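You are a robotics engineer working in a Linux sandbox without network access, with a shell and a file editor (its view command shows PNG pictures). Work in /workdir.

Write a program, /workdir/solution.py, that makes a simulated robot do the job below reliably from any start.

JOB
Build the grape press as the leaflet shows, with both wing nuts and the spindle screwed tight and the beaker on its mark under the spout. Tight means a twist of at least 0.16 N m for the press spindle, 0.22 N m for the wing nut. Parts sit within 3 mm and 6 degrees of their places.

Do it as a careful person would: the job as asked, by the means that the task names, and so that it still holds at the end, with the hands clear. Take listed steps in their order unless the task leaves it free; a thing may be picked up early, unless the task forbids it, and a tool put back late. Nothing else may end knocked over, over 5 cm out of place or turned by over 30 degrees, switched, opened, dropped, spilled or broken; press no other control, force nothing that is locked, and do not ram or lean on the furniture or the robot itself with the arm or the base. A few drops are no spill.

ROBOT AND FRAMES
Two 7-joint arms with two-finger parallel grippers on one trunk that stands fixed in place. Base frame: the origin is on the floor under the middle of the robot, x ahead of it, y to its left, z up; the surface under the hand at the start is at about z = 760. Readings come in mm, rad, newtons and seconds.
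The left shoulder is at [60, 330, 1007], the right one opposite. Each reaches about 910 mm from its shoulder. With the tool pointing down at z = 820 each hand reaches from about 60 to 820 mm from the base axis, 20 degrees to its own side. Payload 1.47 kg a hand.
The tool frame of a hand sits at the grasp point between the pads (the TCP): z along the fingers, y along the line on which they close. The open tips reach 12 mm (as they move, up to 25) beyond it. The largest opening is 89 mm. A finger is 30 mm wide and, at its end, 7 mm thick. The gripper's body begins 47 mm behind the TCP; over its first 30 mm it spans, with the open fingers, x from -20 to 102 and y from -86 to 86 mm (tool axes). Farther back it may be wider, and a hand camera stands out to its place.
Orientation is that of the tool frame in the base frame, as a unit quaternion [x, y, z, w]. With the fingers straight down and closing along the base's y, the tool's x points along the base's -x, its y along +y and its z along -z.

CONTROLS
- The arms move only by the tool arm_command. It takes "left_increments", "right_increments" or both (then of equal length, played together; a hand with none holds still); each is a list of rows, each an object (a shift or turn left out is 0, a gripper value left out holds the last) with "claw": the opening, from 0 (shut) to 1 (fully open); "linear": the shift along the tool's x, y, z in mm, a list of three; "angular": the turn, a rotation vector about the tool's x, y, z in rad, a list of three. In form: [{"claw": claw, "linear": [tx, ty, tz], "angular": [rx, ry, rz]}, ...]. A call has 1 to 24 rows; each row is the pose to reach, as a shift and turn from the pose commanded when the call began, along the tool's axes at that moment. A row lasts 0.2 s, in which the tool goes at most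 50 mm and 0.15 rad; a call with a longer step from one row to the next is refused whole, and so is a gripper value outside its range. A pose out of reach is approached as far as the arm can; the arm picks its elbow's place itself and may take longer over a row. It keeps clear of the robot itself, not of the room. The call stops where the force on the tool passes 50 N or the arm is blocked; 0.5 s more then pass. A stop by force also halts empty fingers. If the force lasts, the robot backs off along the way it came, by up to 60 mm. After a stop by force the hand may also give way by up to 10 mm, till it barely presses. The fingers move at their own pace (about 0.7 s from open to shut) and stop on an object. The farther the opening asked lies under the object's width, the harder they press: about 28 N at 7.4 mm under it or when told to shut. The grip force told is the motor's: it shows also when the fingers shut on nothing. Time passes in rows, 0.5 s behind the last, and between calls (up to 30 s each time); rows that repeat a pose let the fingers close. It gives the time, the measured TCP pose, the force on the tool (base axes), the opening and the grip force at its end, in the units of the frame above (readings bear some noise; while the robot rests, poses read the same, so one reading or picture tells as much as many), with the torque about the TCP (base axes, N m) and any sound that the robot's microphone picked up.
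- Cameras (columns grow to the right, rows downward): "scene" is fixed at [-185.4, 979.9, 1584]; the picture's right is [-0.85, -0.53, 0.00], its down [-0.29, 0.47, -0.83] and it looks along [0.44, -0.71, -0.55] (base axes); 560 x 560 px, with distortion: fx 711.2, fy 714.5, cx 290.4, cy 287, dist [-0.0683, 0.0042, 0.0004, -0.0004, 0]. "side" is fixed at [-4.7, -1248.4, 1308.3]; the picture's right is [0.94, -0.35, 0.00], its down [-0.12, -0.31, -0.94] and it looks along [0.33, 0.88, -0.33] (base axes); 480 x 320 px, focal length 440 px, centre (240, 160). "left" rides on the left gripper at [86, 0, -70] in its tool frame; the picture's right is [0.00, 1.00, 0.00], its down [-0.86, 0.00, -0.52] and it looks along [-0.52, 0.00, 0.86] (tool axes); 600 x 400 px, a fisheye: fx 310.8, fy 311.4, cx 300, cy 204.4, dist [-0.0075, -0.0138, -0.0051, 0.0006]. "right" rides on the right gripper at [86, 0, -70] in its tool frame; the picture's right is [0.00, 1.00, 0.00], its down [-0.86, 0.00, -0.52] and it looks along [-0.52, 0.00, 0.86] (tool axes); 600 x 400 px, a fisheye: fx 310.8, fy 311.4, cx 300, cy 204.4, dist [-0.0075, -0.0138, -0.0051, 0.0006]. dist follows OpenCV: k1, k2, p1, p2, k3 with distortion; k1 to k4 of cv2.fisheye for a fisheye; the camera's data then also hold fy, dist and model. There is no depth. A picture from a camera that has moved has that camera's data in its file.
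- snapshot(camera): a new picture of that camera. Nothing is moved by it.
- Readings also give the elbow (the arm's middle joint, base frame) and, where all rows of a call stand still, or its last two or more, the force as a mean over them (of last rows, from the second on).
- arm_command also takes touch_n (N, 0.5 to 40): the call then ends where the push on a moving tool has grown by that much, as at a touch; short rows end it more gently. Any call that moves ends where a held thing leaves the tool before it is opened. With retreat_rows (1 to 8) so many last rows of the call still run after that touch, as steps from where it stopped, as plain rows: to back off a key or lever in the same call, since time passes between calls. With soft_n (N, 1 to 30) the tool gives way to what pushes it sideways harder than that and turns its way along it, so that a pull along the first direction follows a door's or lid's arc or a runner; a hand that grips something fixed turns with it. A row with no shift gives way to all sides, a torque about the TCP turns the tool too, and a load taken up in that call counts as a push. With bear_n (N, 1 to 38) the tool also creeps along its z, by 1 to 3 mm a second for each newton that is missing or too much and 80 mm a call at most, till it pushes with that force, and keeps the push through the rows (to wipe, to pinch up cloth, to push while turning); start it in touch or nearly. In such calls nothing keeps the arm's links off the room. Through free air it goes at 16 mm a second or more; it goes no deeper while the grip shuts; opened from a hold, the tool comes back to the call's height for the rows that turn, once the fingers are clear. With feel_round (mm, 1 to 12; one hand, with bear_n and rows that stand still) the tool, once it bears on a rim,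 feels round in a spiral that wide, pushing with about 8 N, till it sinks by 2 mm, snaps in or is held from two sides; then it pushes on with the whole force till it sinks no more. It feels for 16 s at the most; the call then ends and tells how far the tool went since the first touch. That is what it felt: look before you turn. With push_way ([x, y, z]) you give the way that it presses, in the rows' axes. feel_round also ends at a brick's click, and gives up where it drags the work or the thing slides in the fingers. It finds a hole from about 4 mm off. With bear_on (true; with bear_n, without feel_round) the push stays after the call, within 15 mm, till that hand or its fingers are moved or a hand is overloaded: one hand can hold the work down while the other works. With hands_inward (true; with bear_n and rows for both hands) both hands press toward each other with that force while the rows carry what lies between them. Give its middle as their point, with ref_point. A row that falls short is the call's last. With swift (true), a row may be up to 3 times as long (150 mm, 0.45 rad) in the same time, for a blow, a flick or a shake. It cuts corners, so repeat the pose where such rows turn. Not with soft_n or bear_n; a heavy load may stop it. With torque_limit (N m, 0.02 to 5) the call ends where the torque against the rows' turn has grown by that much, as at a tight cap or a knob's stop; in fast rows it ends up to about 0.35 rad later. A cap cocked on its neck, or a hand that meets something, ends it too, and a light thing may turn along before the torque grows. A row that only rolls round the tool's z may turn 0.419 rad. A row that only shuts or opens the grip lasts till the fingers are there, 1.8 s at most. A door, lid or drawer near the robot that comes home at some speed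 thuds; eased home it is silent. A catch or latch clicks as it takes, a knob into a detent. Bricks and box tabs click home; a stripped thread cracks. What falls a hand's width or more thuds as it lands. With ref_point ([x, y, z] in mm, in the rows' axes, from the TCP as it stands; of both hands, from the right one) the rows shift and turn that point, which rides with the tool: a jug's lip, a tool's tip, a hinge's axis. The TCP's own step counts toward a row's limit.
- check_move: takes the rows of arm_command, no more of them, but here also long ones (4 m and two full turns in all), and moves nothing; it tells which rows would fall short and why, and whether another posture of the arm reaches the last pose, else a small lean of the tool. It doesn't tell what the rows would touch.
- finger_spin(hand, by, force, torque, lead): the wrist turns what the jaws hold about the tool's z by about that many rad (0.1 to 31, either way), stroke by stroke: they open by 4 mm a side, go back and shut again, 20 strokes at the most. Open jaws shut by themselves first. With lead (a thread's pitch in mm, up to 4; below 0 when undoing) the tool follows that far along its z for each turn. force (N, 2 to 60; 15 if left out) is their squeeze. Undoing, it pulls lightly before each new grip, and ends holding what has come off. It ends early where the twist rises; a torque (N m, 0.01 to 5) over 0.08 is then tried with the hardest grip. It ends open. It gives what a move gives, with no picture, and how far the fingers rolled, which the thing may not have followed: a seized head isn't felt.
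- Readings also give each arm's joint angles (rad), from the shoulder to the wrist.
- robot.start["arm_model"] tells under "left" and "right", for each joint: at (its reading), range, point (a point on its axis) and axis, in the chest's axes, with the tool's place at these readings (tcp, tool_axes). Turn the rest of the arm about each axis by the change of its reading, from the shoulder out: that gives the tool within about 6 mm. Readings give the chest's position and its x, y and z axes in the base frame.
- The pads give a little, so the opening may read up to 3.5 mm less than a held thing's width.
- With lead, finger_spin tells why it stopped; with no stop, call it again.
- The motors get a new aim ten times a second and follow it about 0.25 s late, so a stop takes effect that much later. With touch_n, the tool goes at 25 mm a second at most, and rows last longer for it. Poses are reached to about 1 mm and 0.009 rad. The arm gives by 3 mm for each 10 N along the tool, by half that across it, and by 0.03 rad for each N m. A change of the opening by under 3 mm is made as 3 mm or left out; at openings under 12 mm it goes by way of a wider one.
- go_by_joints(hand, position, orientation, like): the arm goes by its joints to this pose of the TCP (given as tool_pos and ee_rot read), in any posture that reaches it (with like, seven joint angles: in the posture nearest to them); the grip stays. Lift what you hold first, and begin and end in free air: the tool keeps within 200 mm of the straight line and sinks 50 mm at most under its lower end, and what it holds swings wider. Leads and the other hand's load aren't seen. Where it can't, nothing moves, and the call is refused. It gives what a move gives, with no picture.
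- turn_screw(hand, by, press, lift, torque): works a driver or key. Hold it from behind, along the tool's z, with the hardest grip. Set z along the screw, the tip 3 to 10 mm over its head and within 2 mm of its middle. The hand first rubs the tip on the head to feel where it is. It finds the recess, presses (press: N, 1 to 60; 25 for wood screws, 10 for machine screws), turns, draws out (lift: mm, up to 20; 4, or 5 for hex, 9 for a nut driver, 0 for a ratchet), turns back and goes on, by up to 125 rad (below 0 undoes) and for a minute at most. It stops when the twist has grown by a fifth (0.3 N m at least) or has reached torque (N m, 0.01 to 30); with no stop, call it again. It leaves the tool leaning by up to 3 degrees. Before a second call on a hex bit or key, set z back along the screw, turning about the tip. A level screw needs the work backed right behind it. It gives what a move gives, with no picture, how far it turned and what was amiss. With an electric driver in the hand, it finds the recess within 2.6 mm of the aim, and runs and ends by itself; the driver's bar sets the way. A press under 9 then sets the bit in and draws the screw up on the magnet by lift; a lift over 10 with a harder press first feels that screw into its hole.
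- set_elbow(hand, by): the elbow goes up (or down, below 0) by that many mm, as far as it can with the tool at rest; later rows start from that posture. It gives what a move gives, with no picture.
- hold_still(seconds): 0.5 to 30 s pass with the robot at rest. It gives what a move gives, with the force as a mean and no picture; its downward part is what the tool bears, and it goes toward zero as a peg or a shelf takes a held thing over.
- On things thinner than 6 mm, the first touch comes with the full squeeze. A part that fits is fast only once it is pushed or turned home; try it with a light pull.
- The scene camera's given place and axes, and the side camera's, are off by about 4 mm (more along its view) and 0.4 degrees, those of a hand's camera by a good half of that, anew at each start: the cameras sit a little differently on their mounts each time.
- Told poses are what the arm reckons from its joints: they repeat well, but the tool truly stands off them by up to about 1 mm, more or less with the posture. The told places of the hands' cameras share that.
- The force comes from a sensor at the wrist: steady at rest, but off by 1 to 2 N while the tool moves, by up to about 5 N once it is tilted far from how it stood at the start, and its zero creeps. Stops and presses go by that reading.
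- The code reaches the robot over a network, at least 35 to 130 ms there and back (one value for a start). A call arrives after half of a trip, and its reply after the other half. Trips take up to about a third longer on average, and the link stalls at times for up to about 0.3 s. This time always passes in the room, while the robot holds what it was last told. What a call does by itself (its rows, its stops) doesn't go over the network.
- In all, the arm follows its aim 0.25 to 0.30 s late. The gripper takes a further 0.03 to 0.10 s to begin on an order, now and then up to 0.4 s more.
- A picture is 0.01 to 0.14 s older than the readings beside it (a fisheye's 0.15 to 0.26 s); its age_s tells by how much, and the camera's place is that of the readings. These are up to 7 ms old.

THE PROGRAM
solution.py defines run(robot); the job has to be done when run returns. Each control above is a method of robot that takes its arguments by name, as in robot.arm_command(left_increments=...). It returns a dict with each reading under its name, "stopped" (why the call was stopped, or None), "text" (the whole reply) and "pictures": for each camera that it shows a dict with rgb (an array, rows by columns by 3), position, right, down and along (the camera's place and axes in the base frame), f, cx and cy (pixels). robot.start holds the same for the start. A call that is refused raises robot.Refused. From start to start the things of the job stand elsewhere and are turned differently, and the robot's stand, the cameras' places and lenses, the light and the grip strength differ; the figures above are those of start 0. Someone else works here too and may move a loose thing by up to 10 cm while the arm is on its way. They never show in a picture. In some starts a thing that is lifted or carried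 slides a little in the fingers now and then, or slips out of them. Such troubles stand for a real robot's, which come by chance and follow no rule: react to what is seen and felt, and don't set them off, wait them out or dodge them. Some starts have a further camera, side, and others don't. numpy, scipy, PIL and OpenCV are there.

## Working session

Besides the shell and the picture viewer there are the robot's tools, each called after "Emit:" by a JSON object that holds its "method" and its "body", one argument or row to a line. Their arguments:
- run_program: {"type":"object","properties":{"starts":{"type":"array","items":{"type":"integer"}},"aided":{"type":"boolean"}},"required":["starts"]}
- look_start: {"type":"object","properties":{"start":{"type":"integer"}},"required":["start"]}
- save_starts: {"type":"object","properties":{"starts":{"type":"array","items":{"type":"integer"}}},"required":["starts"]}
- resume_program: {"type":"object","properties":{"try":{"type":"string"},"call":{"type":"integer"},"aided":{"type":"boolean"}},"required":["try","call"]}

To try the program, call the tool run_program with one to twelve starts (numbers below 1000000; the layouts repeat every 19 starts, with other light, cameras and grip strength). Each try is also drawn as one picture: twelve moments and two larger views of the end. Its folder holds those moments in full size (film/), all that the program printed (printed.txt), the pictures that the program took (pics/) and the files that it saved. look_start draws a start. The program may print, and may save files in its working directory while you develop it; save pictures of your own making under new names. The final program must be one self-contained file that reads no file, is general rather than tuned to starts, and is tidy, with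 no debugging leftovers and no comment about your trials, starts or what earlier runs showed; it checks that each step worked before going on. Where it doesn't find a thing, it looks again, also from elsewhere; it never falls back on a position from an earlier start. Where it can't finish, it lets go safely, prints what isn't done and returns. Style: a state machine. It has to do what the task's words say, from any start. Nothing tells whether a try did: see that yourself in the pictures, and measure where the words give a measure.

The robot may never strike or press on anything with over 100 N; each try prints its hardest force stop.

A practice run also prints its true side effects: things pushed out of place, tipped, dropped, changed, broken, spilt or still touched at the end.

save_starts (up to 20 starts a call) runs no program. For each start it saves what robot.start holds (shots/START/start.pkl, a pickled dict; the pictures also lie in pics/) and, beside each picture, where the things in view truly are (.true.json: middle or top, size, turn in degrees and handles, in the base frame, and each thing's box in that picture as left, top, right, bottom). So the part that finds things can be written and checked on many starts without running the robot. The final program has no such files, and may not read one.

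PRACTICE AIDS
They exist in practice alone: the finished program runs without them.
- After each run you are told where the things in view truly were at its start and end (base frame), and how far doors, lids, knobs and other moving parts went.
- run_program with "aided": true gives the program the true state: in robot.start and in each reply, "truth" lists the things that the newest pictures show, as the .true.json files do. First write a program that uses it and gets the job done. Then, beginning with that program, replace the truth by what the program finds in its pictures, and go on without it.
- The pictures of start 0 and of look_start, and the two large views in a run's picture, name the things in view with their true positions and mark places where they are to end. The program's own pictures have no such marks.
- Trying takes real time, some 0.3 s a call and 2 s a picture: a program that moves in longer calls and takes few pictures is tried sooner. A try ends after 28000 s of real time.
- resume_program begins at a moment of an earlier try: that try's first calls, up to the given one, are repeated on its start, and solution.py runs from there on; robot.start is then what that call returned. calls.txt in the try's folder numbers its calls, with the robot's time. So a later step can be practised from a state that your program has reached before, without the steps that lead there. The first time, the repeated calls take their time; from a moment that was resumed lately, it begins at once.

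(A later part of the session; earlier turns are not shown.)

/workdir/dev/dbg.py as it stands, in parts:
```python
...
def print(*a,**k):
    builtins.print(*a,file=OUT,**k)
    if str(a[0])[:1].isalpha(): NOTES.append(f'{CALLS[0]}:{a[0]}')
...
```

Emit:
{"method": "run_program", "body": {
  "starts": [143,144,145,146,147,148,149,150,151,152,153,154],
  "aided": false
}}

```text
start 143: the program ran to its end; ended at 1415 s after 819 calls; force stops 0; side effects: none; picture: runs/036_start143/film.png
truly, at the start (base frame, mm): grape press base middle [446.0, -164.0, 862.0], turned -89.0 degrees; oak stave middle [327.0, 223.0, 808.0], turned -90.0 degrees; oak stave middle [327.0, 171.0, 808.0], turned -90.0 degrees; oak stave middle [328.0, 119.0, 808.0], turned -90.0 degrees; oak stave middle [328.0, 67.0, 808.0], turned -90.0 degrees; oak stave middle [328.0, 15.0, 808.0], turned -90.0 degrees; oak stave middle [382.0, 223.0, 808.0], turned -90.0 degrees; oak stave middle [382.0, 171.0, 808.0], turned -90.0 degrees; oak stave middle [383.0, 119.0, 808.0], turned -90.0 degrees; oak stave middle [383.0, 67.0, 808.0], turned -90.0 degrees; oak stave middle [383.0, 15.0, 808.0], turned -90.0 degrees; pressing plunger middle [557.0, 172.0, 808.0], turned 147.0 degrees; press yoke middle [443.0, 119.0, 779.0], turned -90.0 degrees; lower hoop middle [374.0, -425.0, 778.0], turned -89.0 degrees; top ring middle [530.0, -421.0, 779.0], turned -89.0 degrees; juice beaker middle [476.0, -549.0, 790.0], turned -3.0 degrees
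truly, at the end (base frame, mm): grape press base middle [446.0, -164.0, 862.0], turned -89.0 degrees; oak stave middle [420.0, -164.0, 856.0], turned 91.0 degrees; oak stave middle [431.0, -131.0, 856.0], turned -125.0 degrees; oak stave middle [458.0, -110.0, 856.0], turned 19.0 degrees; oak stave middle [493.0, -109.0, 856.0], turned -17.0 degrees; oak stave middle [521.0, -130.0, 856.0], turned -53.0 degrees; oak stave middle [431.0, -197.0, 856.0], turned 127.0 degrees; oak stave middle [460.0, -217.0, 856.0], turned 162.0 degrees; oak stave middle [494.0, -216.0, 856.0], turned 19.0 degrees; oak stave middle [522.0, -195.0, 856.0], turned 55.0 degrees; oak stave middle [532.0, -162.0, 856.0], turned -89.0 degrees; pressing plunger middle [476.0, -164.0, 872.0], turned 146.0 degrees; press yoke middle [476.0, -164.0, 941.0], turned -89.0 degrees; lower hoop middle [477.0, -163.0, 842.0], turned -179.0 degrees; top ring middle [477.0, -164.0, 887.0], turned 180.0 degrees; juice beaker middle [359.0, -165.0, 790.0], turned -64.0 degrees
The grape press is built.

start 144: the program ran to its end; ended at 1397 s after 803 calls; force stops 0; side effects: none; picture: runs/036_start144/film.png
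truly, at the start (base frame, mm): grape press base middle [523.0, -120.0, 862.0], turned -90.0 degrees; oak stave middle [378.0, 274.0, 808.0], turned -90.0 degrees; oak stave middle [378.0, 222.0, 808.0], turned -90.0 degrees; oak stave middle [378.0, 170.0, 808.0], turned -90.0 degrees; oak stave middle [378.0, 118.0, 808.0], turned -90.0 degrees; oak stave middle [378.0, 66.0, 808.0], turned -90.0 degrees; oak stave middle [433.0, 274.0, 808.0], turned -90.0 degrees; oak stave middle [433.0, 222.0, 808.0], turned -90.0 degrees; oak stave middle [433.0, 170.0, 808.0], turned -90.0 degrees; oak stave middle [433.0, 118.0, 808.0], turned -90.0 degrees; oak stave middle [433.0, 66.0, 808.0], turned -90.0 degrees; pressing plunger middle [593.0, 240.0, 808.0], turned -90.0 degrees; press yoke middle [473.0, 126.0, 779.0], turned -94.0 degrees; lower hoop middle [386.0, -361.0, 778.0], turned -12.0 degrees; top ring middle [579.0, -395.0, 779.0], turned -93.0 degrees; juice beaker middle [614.0, -565.0, 783.0], turned -69.0 degrees
truly, at the end (base frame, mm): grape press base middle [523.0, -120.0, 862.0], turned -90.0 degrees; oak stave middle [498.0, -120.0, 856.0], turned 90.0 degrees; oak stave middle [508.0, -87.0, 856.0], turned -126.0 degrees; oak stave middle [536.0, -68.0, 856.0], turned 17.0 degrees; oak stave middle [571.0, -68.0, 856.0], turned -18.0 degrees; oak stave middle [599.0, -88.0, 856.0], turned -54.0 degrees; oak stave middle [508.0, -153.0, 856.0], turned 126.0 degrees; oak stave middle [536.0, -174.0, 856.0], turned 162.0 degrees; oak stave middle [571.0, -174.0, 856.0], turned 18.0 degrees; oak stave middle [598.0, -154.0, 856.0], turned 54.0 degrees; oak stave middle [609.0, -120.0, 856.0], turned -90.0 degrees; pressing plunger middle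 [553.0, -122.0, 872.0], turned -118.0 degrees; press yoke middle [554.0, -121.0, 941.0], turned -90.0 degrees; lower hoop middle [554.0, -120.0, 842.0], turned 180.0 degrees; top ring middle [553.0, -122.0, 887.0], turned -1.0 degrees; juice beaker middle [435.0, -119.0, 790.0], turned 5.0 degrees
wing nut, check_home: it is tight before it is down
spindle, approach: it is not where it was
The grape press is built.

start 145: the program ran to its end; ended at 1521 s after 880 calls; force stops 0; side effects: none; picture: runs/036_start145/film.png
truly, at the start (base frame, mm): grape press base middle [480.0, -205.0, 862.0], turned -92.0 degrees; oak stave middle [378.0, 174.0, 808.0], turned -90.0 degrees; oak stave middle [378.0, 122.0, 808.0], turned -90.0 degrees; oak stave middle [378.0, 70.0, 808.0], turned -90.0 degrees; oak stave middle [378.0, 18.0, 808.0], turned -90.0 degrees; oak stave middle [378.0, -34.0, 808.0], turned -90.0 degrees; oak stave middle [433.0, 174.0, 808.0], turned -90.0 degrees; oak stave middle [433.0, 122.0, 808.0], turned -90.0 degrees; oak stave middle [433.0, 70.0, 808.0], turned -90.0 degrees; oak stave middle [433.0, 18.0, 808.0], turned -90.0 degrees; oak stave middle [433.0, -34.0, 808.0], turned -90.0 degrees; pressing plunger middle [593.0, 112.0, 808.0], turned -15.0 degrees; press yoke middle [493.0, 70.0, 779.0], turned -90.0 degrees; lower hoop middle [425.0, -472.0, 778.0], turned -90.0 degrees; top ring middle [581.0, -472.0, 779.0], turned -90.0 degrees; juice beaker middle [533.0, -659.0, 784.0], turned -6.0 degrees
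truly, at the end (base frame, mm): grape press base middle [480.0, -205.0, 862.0], turned -92.0 degrees; oak stave middle [454.0, -205.0, 856.0], turned 88.0 degrees; oak stave middle [466.0, -172.0, 856.0], turned -128.0 degrees; oak stave middle [494.0, -153.0, 856.0], turned 16.0 degrees; oak stave middle [529.0, -154.0, 856.0], turned -20.0 degrees; oak stave middle [557.0, -175.0, 856.0], turned -56.0 degrees; oak stave middle [464.0, -238.0, 856.0], turned 124.0 degrees; oak stave middle [491.0, -259.0, 856.0], turned 160.0 degrees; oak stave middle [526.0, -260.0, 856.0], turned 16.0 degrees; oak stave middle [554.0, -240.0, 856.0], turned 52.0 degrees; oak stave middle [566.0, -208.0, 856.0], turned -92.0 degrees; pressing plunger middle [510.0, -205.0, 872.0], turned 38.0 degrees; press yoke middle [511.0, -207.0, 941.0], turned -92.0 degrees; lower hoop middle [510.0, -206.0, 842.0], turned -2.0 degrees; top ring middle [511.0, -208.0, 887.0], turned 177.0 degrees; juice beaker middle [392.0, -203.0, 790.0], turned 38.0 degrees
lower hoop, check: it does not sit right
beaker, check: it does not sit right
The grape press is built.

start 146: the program ran to its end; ended at 1672 s after 967 calls; force stops 0; side effects: none; picture: runs/036_start146/film.png
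truly, at the start (base frame, mm): grape press base middle [423.0, -120.0, 862.0], turned -90.0 degrees; oak stave middle [278.0, 274.0, 808.0], turned -90.0 degrees; oak stave middle [278.0, 222.0, 808.0], turned -90.0 degrees; oak stave middle [278.0, 170.0, 808.0], turned -90.0 degrees; oak stave middle [278.0, 118.0, 808.0], turned -90.0 degrees; oak stave middle [278.0, 66.0, 808.0], turned -90.0 degrees; oak stave middle [333.0, 274.0, 808.0], turned -90.0 degrees; oak stave middle [333.0, 222.0, 808.0], turned -90.0 degrees; oak stave middle [333.0, 170.0, 808.0], turned -90.0 degrees; oak stave middle [333.0, 118.0, 808.0], turned -90.0 degrees; oak stave middle [333.0, 66.0, 808.0], turned -90.0 degrees; pressing plunger middle [493.0, 240.0, 808.0], turned -90.0 degrees; press yoke middle [393.0, 170.0, 779.0], turned -90.0 degrees; lower hoop middle [325.0, -372.0, 778.0], turned -90.0 degrees; top ring middle [481.0, -372.0, 779.0], turned -90.0 degrees; juice beaker middle [488.0, -511.0, 790.0], turned -90.0 degrees
truly, at the end (base frame, mm): grape press base middle [424.0, -120.0, 862.0], turned -90.0 degrees; oak stave middle [398.0, -119.0, 856.0], turned 90.0 degrees; oak stave middle [409.0, -87.0, 856.0], turned -126.0 degrees; oak stave middle [437.0, -67.0, 856.0], turned 18.0 degrees; oak stave middle [472.0, -66.0, 856.0], turned -18.0 degrees; oak stave middle [499.0, -87.0, 856.0], turned -54.0 degrees; oak stave middle [409.0, -153.0, 856.0], turned 126.0 degrees; oak stave middle [436.0, -173.0, 856.0], turned 162.0 degrees; oak stave middle [471.0, -173.0, 856.0], turned -162.0 degrees; oak stave middle [499.0, -152.0, 856.0], turned 54.0 degrees; oak stave middle [510.0, -120.0, 856.0], turned -90.0 degrees; pressing plunger middle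 [454.0, -120.0, 872.0], turned -91.0 degrees; press yoke middle [454.0, -119.0, 941.0], turned -90.0 degrees; lower hoop middle [453.0, -120.0, 842.0], turned 0.0 degrees; top ring middle [455.0, -121.0, 887.0], turned 179.0 degrees; juice beaker middle [336.0, -119.0, 790.0], turned -127.0 degrees
stave, transport: the right arm was stopped on its way
lower hoop, align: it has shifted in the fingers
top ring, check: it does not sit right
top ring, check: it does not sit right
The grape press is built.

start 147: the program ran to its end; ended at 1393 s after 815 calls; force stops 0; side effects: none; picture: runs/036_start147/film.png
truly, at the start (base frame, mm): grape press base middle [416.0, -80.0, 862.0], turned -87.0 degrees; oak stave middle [278.0, 324.0, 808.0], turned -90.0 degrees; oak stave middle [278.0, 272.0, 808.0], turned -90.0 degrees; oak stave middle [278.0, 220.0, 808.0], turned -90.0 degrees; oak stave middle [278.0, 168.0, 808.0], turned -90.0 degrees; oak stave middle [278.0, 116.0, 808.0], turned -90.0 degrees; oak stave middle [333.0, 324.0, 808.0], turned -90.0 degrees; oak stave middle [333.0, 272.0, 808.0], turned -90.0 degrees; oak stave middle [333.0, 220.0, 808.0], turned -90.0 degrees; oak stave middle [333.0, 168.0, 808.0], turned -90.0 degrees; oak stave middle [333.0, 116.0, 808.0], turned -90.0 degrees; pressing plunger middle [491.0, 323.0, 808.0], turned -143.0 degrees; press yoke middle [393.0, 220.0, 779.0], turned -90.0 degrees; lower hoop middle [325.0, -322.0, 778.0], turned -90.0 degrees; top ring middle [481.0, -322.0, 779.0], turned -90.0 degrees; juice beaker middle [430.0, -510.0, 784.0], turned -171.0 degrees
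truly, at the end (base frame, mm): grape press base middle [417.0, -80.0, 862.0], turned -87.0 degrees; oak stave middle [392.0, -82.0, 856.0], turned -87.0 degrees; oak stave middle [401.0, -48.0, 856.0], turned -123.0 degrees; oak stave middle [428.0, -26.0, 856.0], turned -158.0 degrees; oak stave middle [462.0, -24.0, 856.0], turned -15.0 degrees; oak stave middle [491.0, -43.0, 856.0], turned -51.0 degrees; oak stave middle [404.0, -113.0, 856.0], turned 129.0 degrees; oak stave middle [433.0, -132.0, 856.0], turned 165.0 degrees; oak stave middle [468.0, -130.0, 856.0], turned 21.0 degrees; oak stave middle [494.0, -109.0, 856.0], turned 57.0 degrees; oak stave middle [503.0, -75.0, 856.0], turned -87.0 degrees; pressing plunger middle [447.0, -79.0, 872.0], turned -137.0 degrees; press yoke middle [448.0, -79.0, 941.0], turned -87.0 degrees; lower hoop middle [448.0, -79.0, 842.0], turned 3.0 degrees; top ring middle [448.0, -78.0, 887.0], turned -177.0 degrees; juice beaker middle [331.0, -84.0, 790.0], turned -108.0 degrees
wing nut, align: it has left the fingers
The grape press is built.

start 148: the program ran to its end; ended at 1293 s after 750 calls; force stops 0; side effects: none; picture: runs/036_start148/film.png
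truly, at the start (base frame, mm): grape press base middle [523.0, -123.0, 862.0], turned -82.0 degrees; oak stave middle [378.0, 274.0, 808.0], turned -90.0 degrees; oak stave middle [378.0, 222.0, 808.0], turned -90.0 degrees; oak stave middle [378.0, 170.0, 808.0], turned -90.0 degrees; oak stave middle [378.0, 118.0, 808.0], turned -90.0 degrees; oak stave middle [378.0, 66.0, 808.0], turned -90.0 degrees; oak stave middle [433.0, 274.0, 808.0], turned -90.0 degrees; oak stave middle [433.0, 222.0, 808.0], turned -90.0 degrees; oak stave middle [433.0, 170.0, 808.0], turned -90.0 degrees; oak stave middle [433.0, 118.0, 808.0], turned -90.0 degrees; oak stave middle [433.0, 66.0, 808.0], turned -90.0 degrees; pressing plunger middle [597.0, 271.0, 808.0], turned -94.0 degrees; press yoke middle [493.0, 170.0, 779.0], turned -90.0 degrees; lower hoop middle [425.0, -372.0, 778.0], turned -90.0 degrees; top ring middle [581.0, -372.0, 779.0], turned -90.0 degrees; juice beaker middle [539.0, -563.0, 783.0], turned 99.0 degrees
truly, at the end (base frame, mm): grape press base middle [524.0, -123.0, 862.0], turned -82.0 degrees; oak stave middle [499.0, -127.0, 856.0], turned 98.0 degrees; oak stave middle [504.0, -93.0, 856.0], turned -117.0 degrees; oak stave middle [529.0, -69.0, 856.0], turned 26.0 degrees; oak stave middle [563.0, -63.0, 856.0], turned -10.0 degrees; oak stave middle [594.0, -79.0, 856.0], turned -46.0 degrees; oak stave middle [513.0, -157.0, 856.0], turned 134.0 degrees; oak stave middle [544.0, -174.0, 856.0], turned 170.0 degrees; oak stave middle [578.0, -169.0, 856.0], turned 26.0 degrees; oak stave middle [603.0, -145.0, 856.0], turned 62.0 degrees; oak stave middle [609.0, -110.0, 856.0], turned -82.0 degrees; pressing plunger middle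 [553.0, -120.0, 872.0], turned 75.0 degrees; press yoke middle [554.0, -118.0, 941.0], turned -82.0 degrees; lower hoop middle [554.0, -118.0, 842.0], turned 9.0 degrees; top ring middle [555.0, -118.0, 887.0], turned 8.0 degrees; juice beaker middle [438.0, -135.0, 790.0], turned -166.0 degrees
plunger, transport: the left arm was stopped on its way
The grape press is built.

start 149: the program ran to its end; ended at 1327 s after 763 calls; force stops 0; side effects: none; picture: runs/036_start149/film.png
truly, at the start (base frame, mm): grape press base middle [418.0, -24.0, 862.0], turned -87.0 degrees; oak stave middle [274.0, 366.0, 808.0], turned -88.0 degrees; oak stave middle [276.0, 314.0, 808.0], turned -88.0 degrees; oak stave middle [278.0, 262.0, 808.0], turned -88.0 degrees; oak stave middle [280.0, 210.0, 808.0], turned -88.0 degrees; oak stave middle [282.0, 158.0, 808.0], turned -88.0 degrees; oak stave middle [329.0, 368.0, 808.0], turned -88.0 degrees; oak stave middle [331.0, 316.0, 808.0], turned -88.0 degrees; oak stave middle [333.0, 264.0, 808.0], turned -88.0 degrees; oak stave middle [335.0, 212.0, 808.0], turned -88.0 degrees; oak stave middle [337.0, 160.0, 808.0], turned -88.0 degrees; pressing plunger middle [495.0, 370.0, 808.0], turned 89.0 degrees; press yoke middle [393.0, 267.0, 779.0], turned -88.0 degrees; lower hoop middle [325.0, -272.0, 778.0], turned -90.0 degrees; top ring middle [481.0, -272.0, 779.0], turned -90.0 degrees; juice beaker middle [497.0, -469.0, 778.0], turned -42.0 degrees
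truly, at the end (base frame, mm): grape press base middle [418.0, -24.0, 862.0], turned -87.0 degrees; oak stave middle [392.0, -25.0, 856.0], turned 93.0 degrees; oak stave middle [402.0, 8.0, 856.0], turned -123.0 degrees; oak stave middle [428.0, 30.0, 856.0], turned -159.0 degrees; oak stave middle [462.0, 32.0, 856.0], turned 165.0 degrees; oak stave middle [491.0, 13.0, 856.0], turned -51.0 degrees; oak stave middle [404.0, -58.0, 856.0], turned 129.0 degrees; oak stave middle [433.0, -76.0, 856.0], turned 165.0 degrees; oak stave middle [468.0, -74.0, 856.0], turned 21.0 degrees; oak stave middle [495.0, -53.0, 856.0], turned 57.0 degrees; oak stave middle [504.0, -19.0, 856.0], turned -87.0 degrees; pressing plunger middle [449.0, -23.0, 872.0], turned 92.0 degrees; press yoke middle [448.0, -22.0, 941.0], turned -87.0 degrees; lower hoop middle [448.0, -22.0, 842.0], turned -177.0 degrees; top ring middle [449.0, -24.0, 887.0], turned -178.0 degrees; juice beaker middle [330.0, -28.0, 790.0], turned -83.0 degrees
The grape press is built.

start 150: the program ran to its end; ended at 1625 s after 898 calls; force stops 0; side effects: none; picture: runs/036_start150/film.png
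truly, at the start (base frame, mm): grape press base middle [562.0, -112.0, 862.0], turned -90.0 degrees; oak stave middle [428.0, 274.0, 808.0], turned -90.0 degrees; oak stave middle [428.0, 222.0, 808.0], turned -90.0 degrees; oak stave middle [428.0, 170.0, 808.0], turned -90.0 degrees; oak stave middle [428.0, 118.0, 808.0], turned -90.0 degrees; oak stave middle [428.0, 66.0, 808.0], turned -90.0 degrees; oak stave middle [483.0, 274.0, 808.0], turned -90.0 degrees; oak stave middle [483.0, 222.0, 808.0], turned -90.0 degrees; oak stave middle [483.0, 170.0, 808.0], turned -90.0 degrees; oak stave middle [483.0, 118.0, 808.0], turned -90.0 degrees; oak stave middle [483.0, 66.0, 808.0], turned -90.0 degrees; pressing plunger middle [643.0, 240.0, 808.0], turned -90.0 degrees; press yoke middle [543.0, 170.0, 779.0], turned -90.0 degrees; lower hoop middle [459.0, -352.0, 778.0], turned 75.0 degrees; top ring middle [631.0, -372.0, 779.0], turned -90.0 degrees; juice beaker middle [621.0, -525.0, 790.0], turned 58.0 degrees
truly, at the end (base frame, mm): grape press base middle [563.0, -112.0, 862.0], turned -90.0 degrees; oak stave middle [537.0, -112.0, 856.0], turned -90.0 degrees; oak stave middle [548.0, -79.0, 856.0], turned -126.0 degrees; oak stave middle [576.0, -59.0, 856.0], turned 18.0 degrees; oak stave middle [610.0, -59.0, 856.0], turned -18.0 degrees; oak stave middle [638.0, -79.0, 856.0], turned -54.0 degrees; oak stave middle [548.0, -145.0, 856.0], turned 126.0 degrees; oak stave middle [576.0, -165.0, 856.0], turned 162.0 degrees; oak stave middle [610.0, -165.0, 856.0], turned 18.0 degrees; oak stave middle [638.0, -145.0, 856.0], turned 54.0 degrees; oak stave middle [649.0, -112.0, 856.0], turned -90.0 degrees; pressing plunger middle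 [594.0, -112.0, 872.0], turned -47.0 degrees; press yoke middle [593.0, -111.0, 941.0], turned -90.0 degrees; lower hoop middle [593.0, -111.0, 842.0], turned -180.0 degrees; top ring middle [594.0, -113.0, 887.0], turned -1.0 degrees; juice beaker middle [475.0, -112.0, 790.0], turned -44.0 degrees
lower hoop, approach: it is not where it was
wing nut, approach: it is not where it was
wing nut, transport: the right arm was stopped on its way
wing nut, transport: the right arm was stopped on its way
The grape press is built.

start 151: the program ran to its end; ended at 1504 s after 880 calls; force stops 1, the hardest at 50 N; side effects: none; picture: runs/036_start151/film.png
truly, at the start (base frame, mm): grape press base middle [460.0, -238.0, 862.0], turned -91.0 degrees; oak stave middle [325.0, 173.0, 808.0], turned -90.0 degrees; oak stave middle [325.0, 121.0, 808.0], turned -90.0 degrees; oak stave middle [324.0, 69.0, 808.0], turned -90.0 degrees; oak stave middle [324.0, 17.0, 808.0], turned -90.0 degrees; oak stave middle [324.0, -35.0, 808.0], turned -90.0 degrees; oak stave middle [380.0, 173.0, 808.0], turned -90.0 degrees; oak stave middle [380.0, 121.0, 808.0], turned -90.0 degrees; oak stave middle [379.0, 69.0, 808.0], turned -90.0 degrees; oak stave middle [379.0, 17.0, 808.0], turned -90.0 degrees; oak stave middle [379.0, -35.0, 808.0], turned -90.0 degrees; pressing plunger middle [540.0, 138.0, 808.0], turned -90.0 degrees; press yoke middle [439.0, 68.0, 779.0], turned -90.0 degrees; lower hoop middle [375.0, -472.0, 778.0], turned -90.0 degrees; top ring middle [531.0, -472.0, 779.0], turned -90.0 degrees; juice beaker middle [497.0, -663.0, 783.0], turned -14.0 degrees
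truly, at the end (base frame, mm): grape press base middle [459.0, -239.0, 862.0], turned -91.0 degrees; oak stave middle [434.0, -239.0, 856.0], turned 89.0 degrees; oak stave middle [445.0, -206.0, 856.0], turned -127.0 degrees; oak stave middle [473.0, -186.0, 856.0], turned 17.0 degrees; oak stave middle [507.0, -186.0, 856.0], turned -19.0 degrees; oak stave middle [536.0, -208.0, 856.0], turned -55.0 degrees; oak stave middle [444.0, -272.0, 856.0], turned 125.0 degrees; oak stave middle [471.0, -292.0, 856.0], turned 161.0 degrees; oak stave middle [506.0, -293.0, 856.0], turned 17.0 degrees; oak stave middle [534.0, -274.0, 856.0], turned 53.0 degrees; oak stave middle [546.0, -241.0, 856.0], turned -91.0 degrees; pressing plunger middle [490.0, -239.0, 872.0], turned -30.0 degrees; press yoke middle [490.0, -240.0, 941.0], turned -91.0 degrees; lower hoop middle [490.0, -240.0, 842.0], turned 179.0 degrees; top ring middle [491.0, -241.0, 887.0], turned 178.0 degrees; juice beaker middle [372.0, -237.0, 790.0], turned 46.0 degrees
yoke, check: it does not sit right
spindle, approach: the left arm was stopped on its way
The grape press is built.

start 152: the program ran to its end; ended at 1867 s after 1003 calls; force stops 0; side effects: none; picture: runs/036_start152/film.png
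truly, at the start (base frame, mm): grape press base middle [384.0, -22.0, 862.0], turned -97.0 degrees; oak stave middle [278.0, 374.0, 808.0], turned -90.0 degrees; oak stave middle [278.0, 322.0, 808.0], turned -90.0 degrees; oak stave middle [278.0, 270.0, 808.0], turned -90.0 degrees; oak stave middle [278.0, 218.0, 808.0], turned -90.0 degrees; oak stave middle [278.0, 166.0, 808.0], turned -90.0 degrees; oak stave middle [333.0, 374.0, 808.0], turned -90.0 degrees; oak stave middle [333.0, 322.0, 808.0], turned -90.0 degrees; oak stave middle [333.0, 270.0, 808.0], turned -90.0 degrees; oak stave middle [333.0, 218.0, 808.0], turned -90.0 degrees; oak stave middle [333.0, 166.0, 808.0], turned -90.0 degrees; pressing plunger middle [493.0, 340.0, 808.0], turned -90.0 degrees; press yoke middle [393.0, 270.0, 779.0], turned -90.0 degrees; lower hoop middle [325.0, -272.0, 778.0], turned -90.0 degrees; top ring middle [481.0, -272.0, 779.0], turned -90.0 degrees; juice beaker middle [488.0, -411.0, 790.0], turned -90.0 degrees
truly, at the end (base frame, mm): grape press base middle [385.0, -21.0, 862.0], turned -97.0 degrees; oak stave middle [359.0, -18.0, 856.0], turned 83.0 degrees; oak stave middle [374.0, 13.0, 856.0], turned -133.0 degrees; oak stave middle [404.0, 30.0, 856.0], turned -169.0 degrees; oak stave middle [438.0, 25.0, 856.0], turned -25.0 degrees; oak stave middle [464.0, 1.0, 856.0], turned -62.0 degrees; oak stave middle [365.0, -52.0, 856.0], turned 119.0 degrees; oak stave middle [391.0, -75.0, 856.0], turned 155.0 degrees; oak stave middle [424.0, -80.0, 856.0], turned 11.0 degrees; oak stave middle [455.0, -64.0, 856.0], turned 46.0 degrees; oak stave middle [470.0, -32.0, 856.0], turned -97.0 degrees; pressing plunger middle [414.0,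 -26.0, 872.0], turned -99.0 degrees; press yoke middle [415.0, -25.0, 941.0], turned -97.0 degrees; lower hoop middle [414.0, -26.0, 842.0], turned -7.0 degrees; top ring middle [415.0, -23.0, 887.0], turned 171.0 degrees; juice beaker middle [298.0, -10.0, 790.0], turned -161.0 degrees
wing nut, seat: it has left the fingers
wing nut, transport: the right arm was stopped on its way
wing nut, approach: it is not where it was
wing nut, align: it has left the fingers
The grape press is built.

start 153: the program ran to its end; ended at 1515 s after 859 calls; force stops 0; side effects: none; picture: runs/036_start153/film.png
truly, at the start (base frame, mm): grape press base middle [466.0, -128.0, 862.0], turned -87.0 degrees; oak stave middle [330.0, 260.0, 808.0], turned -89.0 degrees; oak stave middle [331.0, 208.0, 808.0], turned -89.0 degrees; oak stave middle [332.0, 156.0, 808.0], turned -89.0 degrees; oak stave middle [333.0, 104.0, 808.0], turned -89.0 degrees; oak stave middle [334.0, 52.0, 808.0], turned -89.0 degrees; oak stave middle [385.0, 261.0, 808.0], turned -89.0 degrees; oak stave middle [386.0, 209.0, 808.0], turned -89.0 degrees; oak stave middle [387.0, 157.0, 808.0], turned -89.0 degrees; oak stave middle [388.0, 105.0, 808.0], turned -89.0 degrees; oak stave middle [389.0, 53.0, 808.0], turned -89.0 degrees; pressing plunger middle [567.0, 266.0, 808.0], turned 101.0 degrees; press yoke middle [447.0, 158.0, 779.0], turned -89.0 degrees; lower hoop middle [375.0, -372.0, 778.0], turned -90.0 degrees; top ring middle [531.0, -372.0, 779.0], turned -90.0 degrees; juice beaker middle [516.0, -524.0, 790.0], turned 158.0 degrees
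truly, at the end (base frame, mm): grape press base middle [465.0, -131.0, 862.0], turned -88.0 degrees; oak stave middle [439.0, -132.0, 856.0], turned 92.0 degrees; oak stave middle [449.0, -99.0, 856.0], turned -124.0 degrees; oak stave middle [476.0, -78.0, 856.0], turned 20.0 degrees; oak stave middle [511.0, -77.0, 856.0], turned -16.0 degrees; oak stave middle [540.0, -96.0, 856.0], turned -52.0 degrees; oak stave middle [451.0, -165.0, 856.0], turned 128.0 degrees; oak stave middle [480.0, -185.0, 856.0], turned 164.0 degrees; oak stave middle [514.0, -183.0, 856.0], turned 20.0 degrees; oak stave middle [541.0, -162.0, 856.0], turned 56.0 degrees; oak stave middle [551.0, -129.0, 856.0], turned -88.0 degrees; pressing plunger middle [495.0, -132.0, 872.0], turned -163.0 degrees; press yoke middle [494.0, -131.0, 941.0], turned -88.0 degrees; lower hoop middle [496.0, -130.0, 842.0], turned -178.0 degrees; top ring middle [496.0, -132.0, 887.0], turned -179.0 degrees; juice beaker middle [377.0, -134.0, 790.0], turned 40.0 degrees
yoke, check: it does not sit right
The grape press is built.

start 154: the program ran to its end; ended at 1394 s after 769 calls; force stops 0; side effects: none; picture: runs/036_start154/film.png
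truly, at the start (base frame, mm): grape press base middle [416.0, -73.0, 862.0], turned -94.0 degrees; oak stave middle [278.0, 324.0, 808.0], turned -90.0 degrees; oak stave middle [278.0, 272.0, 808.0], turned -90.0 degrees; oak stave middle [278.0, 220.0, 808.0], turned -90.0 degrees; oak stave middle [278.0, 168.0, 808.0], turned -90.0 degrees; oak stave middle [278.0, 116.0, 808.0], turned -90.0 degrees; oak stave middle [333.0, 324.0, 808.0], turned -90.0 degrees; oak stave middle [333.0, 272.0, 808.0], turned -90.0 degrees; oak stave middle [333.0, 220.0, 808.0], turned -90.0 degrees; oak stave middle [333.0, 168.0, 808.0], turned -90.0 degrees; oak stave middle [333.0, 116.0, 808.0], turned -90.0 degrees; pressing plunger middle [489.0, 304.0, 808.0], turned 8.0 degrees; press yoke middle [393.0, 220.0, 779.0], turned -90.0 degrees; lower hoop middle [288.0, -306.0, 778.0], turned 162.0 degrees; top ring middle [481.0, -322.0, 779.0], turned -90.0 degrees; juice beaker middle [481.0, -504.0, 786.0], turned -122.0 degrees
truly, at the end (base frame, mm): grape press base middle [416.0, -73.0, 862.0], turned -94.0 degrees; oak stave middle [390.0, -71.0, 856.0], turned 86.0 degrees; oak stave middle [403.0, -39.0, 856.0], turned -130.0 degrees; oak stave middle [433.0, -21.0, 856.0], turned -167.0 degrees; oak stave middle [466.0, -23.0, 856.0], turned 159.0 degrees; oak stave middle [493.0, -45.0, 856.0], turned -58.0 degrees; oak stave middle [399.0, -104.0, 856.0], turned 122.0 degrees; oak stave middle [425.0, -127.0, 856.0], turned 157.0 degrees; oak stave middle [460.0, -129.0, 856.0], turned 14.0 degrees; oak stave middle [489.0, -111.0, 856.0], turned 50.0 degrees; oak stave middle [502.0, -78.0, 856.0], turned -94.0 degrees; pressing plunger middle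 [446.0, -75.0, 872.0], turned -6.0 degrees; press yoke middle [446.0, -75.0, 941.0], turned -93.0 degrees; lower hoop middle [448.0, -74.0, 842.0], turned -4.0 degrees; top ring middle [446.0, -76.0, 887.0], turned 175.0 degrees; juice beaker middle [329.0, -67.0, 790.0], turned -55.0 degrees
lower hoop, approach: the left arm was stopped on its way
The grape press is built.
```

```bash
cd /workdir; cat > /tmp/m036.py <<'E'
import math,numpy as np
# base(x,y,yaw), staves mean given by list, plunger, yoke, hoop, ring, beaker
R={
143:((446,-164,-89),[(420,-164),(431,-131),(458,-110),(493,-109),(521,-130),(431,-197),(460,-217),(494,-216),(522,-195),(532,-162)],(476,-164),(476,-164),(477,-163),(477,-164),(359,-165)),
144:((523,-120,-90),[(498,-120),(508,-87),(536,-68),(571,-68),(599,-88),(508,-153),(536,-174),(571,-174),(598,-154),(609,-120)],(553,-122),(554,-121),(554,-120),(553,-122),(435,-119)),
145:((480,-205,-92),[(454,-205),(466,-172),(494,-153),(529,-154),(557,-175),(464,-238),(491,-259),(526,-260),(554,-240),(566,-208)],(510,-205),(511,-207),(510,-206),(511,-208),(392,-203)),
146:((424,-120,-90),[(398,-119),(409,-87),(437,-67),(472,-66),(499,-87),(409,-153),(436,-173),(471,-173),(499,-152),(510,-120)],(454,-120),(454,-119),(453,-120),(455,-121),(336,-119)),
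147:((417,-80,-87),[(392,-82),(401,-48),(428,-26),(462,-24),(491,-43),(404,-113),(433,-132),(468,-130),(494,-109),(503,-75)],(447,-79),(448,-79),(448,-79),(448,-78),(331,-84)),
148:((524,-123,-82),[(499,-127),(504,-93),(529,-69),(563,-63),(594,-79),(513,-157),(544,-174),(578,-169),(603,-145),(609,-110)],(553,-120),(554,-118),(554,-118),(555,-118),(438,-135)),
149:((418,-24,-87),[(392,-25),(402,8),(428,30),(462,32),(491,13),(404,-58),(433,-76),(468,-74),(495,-53),(504,-19)],(449,-23),(448,-22),(448,-22),(449,-24),(330,-28)),
150:((563,-112,-90),[(537,-112),(548,-79),(576,-59),(610,-59),(638,-79),(548,-145),(576,-165),(610,-165),(638,-145),(649,-112)],(594,-112),(593,-111),(593,-111),(594,-113),(475,-112)),
151:((459,-239,-91),[(434,-239),(445,-206),(473,-186),(507,-186),(536,-208),(444,-272),(471,-292),(506,-293),(534,-274),(546,-241)],(490,-239),(490,-240),(490,-240),(491,-241),(372,-237)),
152:((385,-21,-97),[(359,-18),(374,13),(404,30),(438,25),(464,1),(365,-52),(391,-75),(424,-80),(455,-64),(470,-32)],(414,-26),(415,-25),(414,-26),(415,-23),(298,-10)),
153:((465,-131,-88),[(439,-132),(449,-99),(476,-78),(511,-77),(540,-96),(451,-165),(480,-185),(514,-183),(541,-162),(551,-129)],(495,-132),(494,-131),(496,-130),(496,-132),(377,-134)),
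154:((416,-73,-94),[(390,-71),(403,-39),(433,-21),(466,-23),(493,-45),(399,-104),(425,-127),(460,-129),(489,-111),(502,-78)],(446,-75),(446,-75),(448,-74),(446,-76),(329,-67)),
}
for s,(b,st,pl,yk,hp,rg,bk) in R.items():
    st=np.array(st,float); c=st.mean(0); ang=np.radians([180,144,108,72,36,-144,-108,-72,-36,0])
    z=((st-c)@(1,1j)*np.exp(-1j*ang)).mean(); a=np.angle(z); u=np.array([math.cos(a),math.sin(a)])
    w=np.abs((st-c)@(1,1j)-56*np.exp(1j*(ang+a))).max()
    print(s,'yaw %.1f'%(np.degrees(a)-90),'staves %.1f'%w,*['%s %.1f'%(n,math.dist(p,c)) for n,p in (('plunger',pl),('yoke',yk),('hoop',hp),('ring',rg))],'beaker %.1f'%math.dist(bk,c-118*u))
E
python3 /tmp/m036.py; head -5 runs/036_start151/calls.txt; grep -v "arm_command$\|snapshot$\|hold_still$\|go_by_joints$" runs/036_start15[14]/calls.txt | head; cat dev/cs.py
```

```text
143 yaw -89.1 staves 0.7 plunger 0.9 yoke 0.9 hoop 0.8 ring 1.2 beaker 0.8
144 yaw -90.2 staves 0.9 plunger 1.5 yoke 0.7 hoop 0.8 ring 1.5 beaker 1.2
145 yaw -91.7 staves 0.8 plunger 1.4 yoke 1.1 hoop 0.4 ring 1.8 beaker 0.2
146 yaw -90.2 staves 0.8 plunger 0.3 yoke 0.7 hoop 1.0 ring 1.6 beaker 0.3
147 yaw -87.0 staves 0.9 plunger 1.0 yoke 0.9 hoop 0.9 ring 0.4 beaker 1.3
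148 yaw -81.7 staves 0.9 plunger 1.5 yoke 0.7 hoop 0.7 ring 1.5 beaker 1.3
149 yaw -87.0 staves 1.1 plunger 1.4 yoke 0.2 hoop 0.2 ring 2.1 beaker 0.4
150 yaw -90.0 staves 0.4 plunger 1.0 yoke 1.0 hoop 1.0 ring 1.4 beaker 0.0
151 yaw -91.0 staves 1.2 plunger 0.8 yoke 0.5 hoop 0.5 ring 1.9 beaker 0.7
152 yaw -97.5 staves 1.0 plunger 0.9 yoke 0.6 hoop 0.9 ring 2.3 beaker 0.6
153 yaw -88.2 staves 0.8 plunger 1.4 yoke 1.3 hoop 1.0 ring 1.6 beaker 0.3
154 yaw -93.8 staves 0.9 plunger 0.2 yoke 0.2 hoop 2.2 ring 1.2 beaker 0.7
1 1.1 s arm_command
2 3.3 s go_by_joints
3 5.8 s go_by_joints
4 6.8 s arm_command
5 8.7 s go_by_joints
# cs.py RUN first last step [cols] : contact sheet of a run's hand pictures
import sys,glob,cv2,json,numpy as np,os
run=glob.glob(f'/workdir/runs/{sys.argv[1]}*')[0]; fs=sorted(glob.glob(run+'/pics/*.png'),key=lambda f:int(os.path.basename(f).split('_')[0]))
fs=[f for f in fs if not os.path.basename(f).startswith('000')]
if len(sys.argv)==2: print(len(fs),' '.join(os.path.basename(f)[:-4] for f in fs)); sys.exit()
idx=[int(x) for x in sys.argv[2].split(',')] if ',' in sys.argv[2] else range(*map(int,sys.argv[2].split(':')))
cols=int(sys.argv[3]) if len(sys.argv)>3 else 5; w=1800//cols; ims=[]
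for i in idx:
    if i>=len(fs): break
    im=cv2.imread(fs[i]); im=(255*(im/255.)**0.75).astype(np.uint8); im=cv2.resize(im,(w,w*2//3),interpolation=cv2.INTER_AREA if w<600 else cv2.INTER_CUBIC)
    cv2.putText(im,f'{i} {os.path.basename(fs[i])[:-4]}',(4,16),0,0.55,(255,255,255),2); ims.append(im)
while len(ims)%cols: ims.append(ims[0]*0)
cv2.imwrite('/workdir/pics/a.png',np.vstack([np.hstack(ims[i:i+cols]) for i in range(0,len(ims),cols)]))
```

View /workdir/runs/036_start151/film.png

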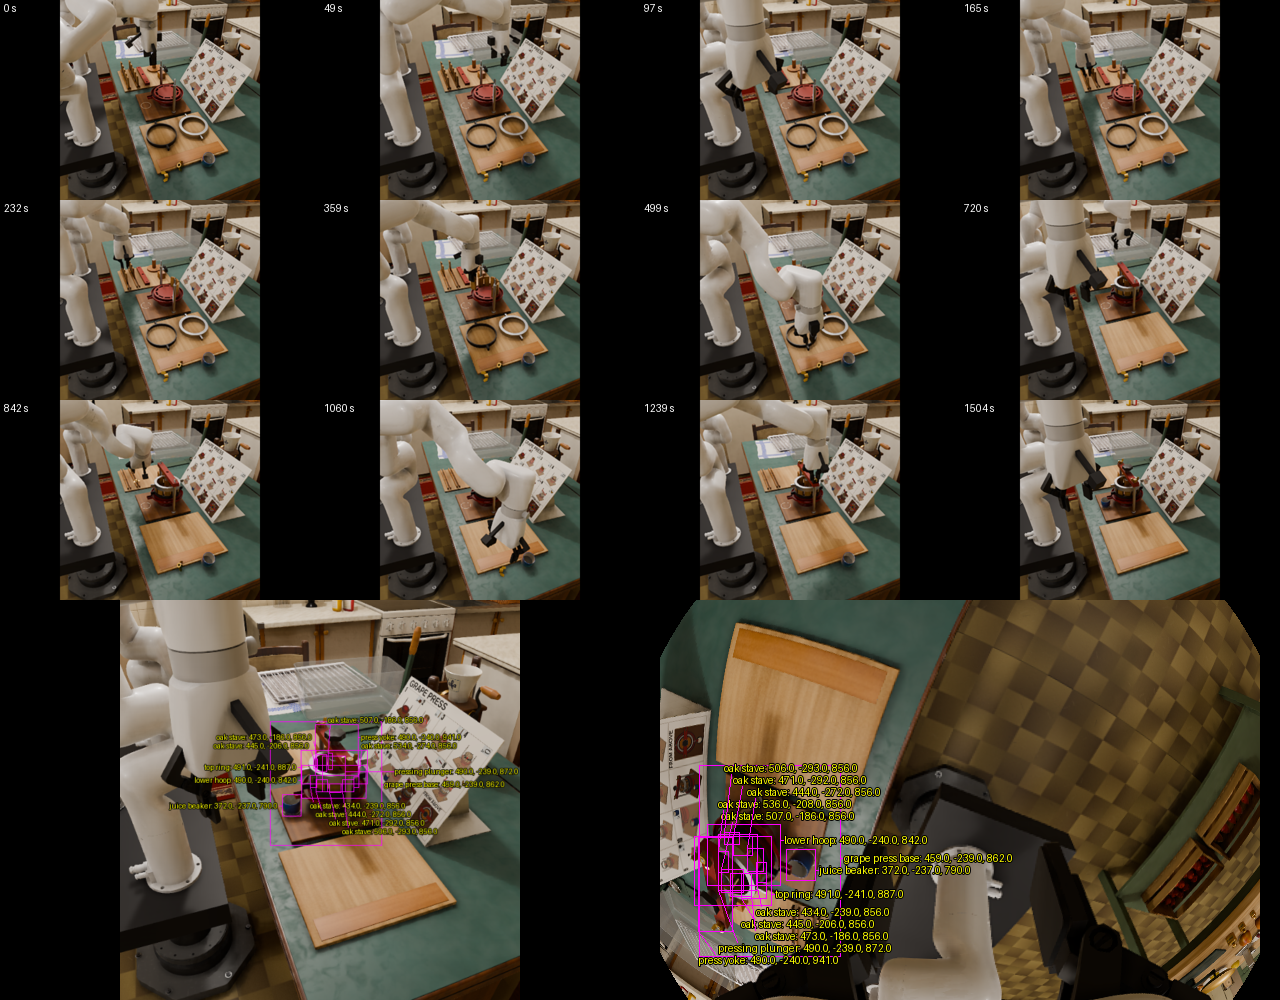

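```bash
cd /workdir; python3 dev/cs.py 036_start151 | tr ' ' '\n' | awk 'NR>1{printf "%d:%s ", NR-2, $0}' | cut -c1-2600; echo; grep -n snapshot runs/036_start151/calls.txt | awk '{printf "%d:%s(%s) ", NR-1, $1, $2}' | sed 's/:[0-9]*:/:/g' | cut -c1-3000; ls runs/036_start151/film; cat runs/036_start151/printed.txt
```

```text
0:008_right 1:012_right 2:020_left 3:023_left 4:027_left 5:035_right 6:039_right 7:042_right 8:046_right 9:049_right 10:053_right 11:057_right 12:061_right 13:064_right 14:068_right 15:075_left 16:078_left 17:082_left 18:085_left 19:094_right 20:104_right 21:113_right 22:118_right 23:129_right 24:138_right 25:143_right 26:153_right 27:162_right 28:168_right 29:178_right 30:187_right 31:192_right 32:203_right 33:213_right 34:218_right 35:229_right 36:237_right 37:242_right 38:253_right 39:261_right 40:267_right 41:276_right 42:284_right 43:288_right 44:300_right 45:308_right 46:312_right 47:322_right 48:330_right 49:336_right 50:345_right 51:354_right 52:358_right 53:361_right 54:364_right 55:369_right 56:381_right 57:389_right 58:395_right 59:405_right 60:414_right 61:419_right 62:428_right 63:442_right 64:446_right 65:449_right 66:452_right 67:455_right 68:458_right 69:461_right 70:466_right 71:474_right 72:482_right 73:491_left 74:494_left 75:497_left 76:501_left 77:509_left 78:529_right 79:542_right 80:553_right 81:556_right 82:559_right 83:564_right 84:573_right 85:582_right 86:586_right 87:659_right 88:673_right 89:676_right 90:679_right 91:683_right 92:686_right 93:689_right 94:693_right 95:705_right 96:716_right 97:719_right 98:723_right 99:727_right 100:737_right 101:745_right 102:750_right 103:823_right 104:829_left 105:838_left 106:846_left 107:853_right 108:908_right 109:912_right 110:929_right 111:938_right 

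0:7(9.8) 1:10(14.0) 2:16(25.3) 3:19(28.6) 4:22(33.4) 5:28(45.0) 6:31(50.3) 7:34(53.3) 8:37(56.6) 9:40(59.8) 10:43(64.1) 11:46(71.0) 12:49(75.3) 13:52(79.7) 14:55(84.0) 15:60(102.9) 16:63(108.2) 17:66(115.8) 18:69(120.3) 19:76(135.3) 20:84(148.0) 21:92(157.7) 22:97(163.1) 23:106(177.8) 24:114(189.4) 25:119(195.2) 26:127(211.8) 27:135(223.8) 28:140(232.4) 29:149(247.7) 30:157(260.2) 31:162(266.5) 32:172(284.5) 33:181(298.7) 34:185(305.4) 35:195(322.6) 36:203(335.1) 37:207(341.1) 38:217(364.0) 39:225(376.5) 40:230(386.6) 41:238(400.4) 42:246(412.6) 43:250(417.7) 44:261(440.8) 45:268(452.2) 46:272(461.0) 47:281(480.5) 48:289(492.8) 49:294(500.3) 50:303(514.8) 51:311(526.9) 52:315(532.4) 53:318(536.8) 54:321(541.2) 55:326(548.7) 56:337(567.0) 57:345(576.5) 58:350(584.1) 59:360(605.5) 60:368(616.8) 61:373(622.1) 62:382(636.1) 63:395(652.0) 64:399(655.6) 65:402(660.0) 66:405(664.4) 67:408(667.0) 68:411(671.2) 69:414(675.5) 70:418(684.7) 71:426(694.9) 72:434(705.4) 73:442(719.9) 74:445(724.1) 75:448(728.6) 76:452(736.6) 77:460(751.4) 78:479(790.3) 79:491(809.8) 80:502(823.2) 81:505(827.4) 82:508(832.1) 83:512(843.3) 84:521(865.1) 85:530(875.2) 86:534(881.3) 87:604(1006.5) 88:618(1029.8) 89:621(1033.9) 90:624(1038.7) 91:627(1060.8) 92:630(1065.3) 93:633(1069.8) 94:637(1075.1) 95:649(1093.4) 96:660(1106.7) 97:663(1110.9) 98:666(1115.5) 99:670(1126.3) 100:680(1148.1) 101:688(1157.0) 102:693(1164.3) 103:764(1290.4) 104:770(1301.6) 105:778(1316.5) 106:786(1326.8) 107:793(1337.1) 108:846(1449.0) 109:850(1460.7) 110:864(1483.7) 111:873(1496.4) 
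00_0s.png
01_49s.png
02_97s.png
03_165s.png
04_232s.png
05_359s.png
06_499s.png
07_720s.png
08_842s.png
09_1060s.png
10_1239s.png
11_1504s.png
yoke, check: it does not sit right
spindle, approach: the left arm was stopped on its way
The grape press is built.
```

```bash
cd /workdir; sed -n 432,444p runs/036_start151/calls.txt; python3 dev/cs.py 036_start151 62,63,64,65,66,71,72,73,74,75,76,77 4; grep -n snapshot runs/036_start154/calls.txt | awk '{printf "%d:%s(%s) ", NR-1, $1, $2}' | sed 's/:[0-9]*:/:/g' | cut -c1-1200;  python3 dev/cs.py 036_start154 | tr ' ' '\n' | awk 'NR>1{printf "%d:%s ", NR-2, $0}' | cut -c600-1000
```

```text
432 704.3 s arm_command
433 705.3 s hold_still
434 705.4 s snapshot
435 709.6 s go_by_joints
436 711.4 s go_by_joints
437 712.4 s arm_command
438 714.0 s go_by_joints
439 715.5 s go_by_joints
440 718.8 s go_by_joints
441 719.8 s hold_still
442 719.9 s snapshot
443 723.0 s go_by_joints
444 724.1 s hold_still
0:6(8.6) 1:9(13.0) 2:15(24.8) 3:18(30.2) 4:21(33.5) 5:24(36.9) 6:30(49.2) 7:33(52.7) 8:36(55.9) 9:39(60.6) 10:42(64.5) 11:45(69.7) 12:48(76.2) 13:51(83.4) 14:54(86.8) 15:57(92.3) 16:62(109.7) 17:65(114.9) 18:68(120.8) 19:71(125.4) 20:78(141.1) 21:85(154.1) 22:93(164.3) 23:98(169.7) 24:106(183.4) 25:114(196.2) 26:119(202.2) 27:128(220.1) 28:136(232.9) 29:141(239.0) 30:151(256.9) 31:158(268.8) 32:163(275.9) 33:172(292.6) 34:180(305.6) 35:185(313.0) 36:195(336.2) 37:203(349.2) 38:207(358.7) 39:217(380.9) 40:225(394.1) 41:229(400.0) 42:237(414.2) 43:245(427.7) 44:248(433.4) 45:257(452.9) 46:265(465.8) 47:268(473.9) 48:277(491.5) 49:285(504.5) 50:299(535.9) 51:302(540.5) 52:305(545.1) 53:309(554.0) 54:320(576.6) 55:328(589.0) 56:333(596.1) 57:344(613.1) 58:352(623.0) 59:359(635.0) 60:369(651.6) 61:378(665.0) 62:385(677.9) 63:393(691.3) 64:401(702.6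) 65:405(714.0) 66:416(733.2) 67:428(747.2) 68:431(751.8) 69:434(756.5) 70:438(764.9) 71:447(783.8) 72:455(793.8) 73:463(808.4) 74:532(942.1) 75:538(952.5) 76:550(971.4) 77:560(984.3) 78:563(988.9) 79:566(993.5) 80:570(1006.3) 81:580(1030.0) 82:588(1039.6) 83:592(1048.7) 84:662(1179.6) 85:666(1199.3) 86:675(1219.8) 87:683(1230.2) 88:689(1239.3
_right 48:318_right 49:327_right 50:345_right 51:348_right 52:351_right 53:356_right 54:367_right 55:376_right 56:381_right 57:392_right 58:401_right 59:408_left 60:419_left 61:428_left 62:435_right 63:444_right 64:452_right 65:456_right 66:468_right 67:480_right 68:483_right 69:486_right 70:491_right 71:500_right 72:508_right 73:517_left 74:589_left 75:595_right 76:607_right 77:617_right 78:621_ri
```

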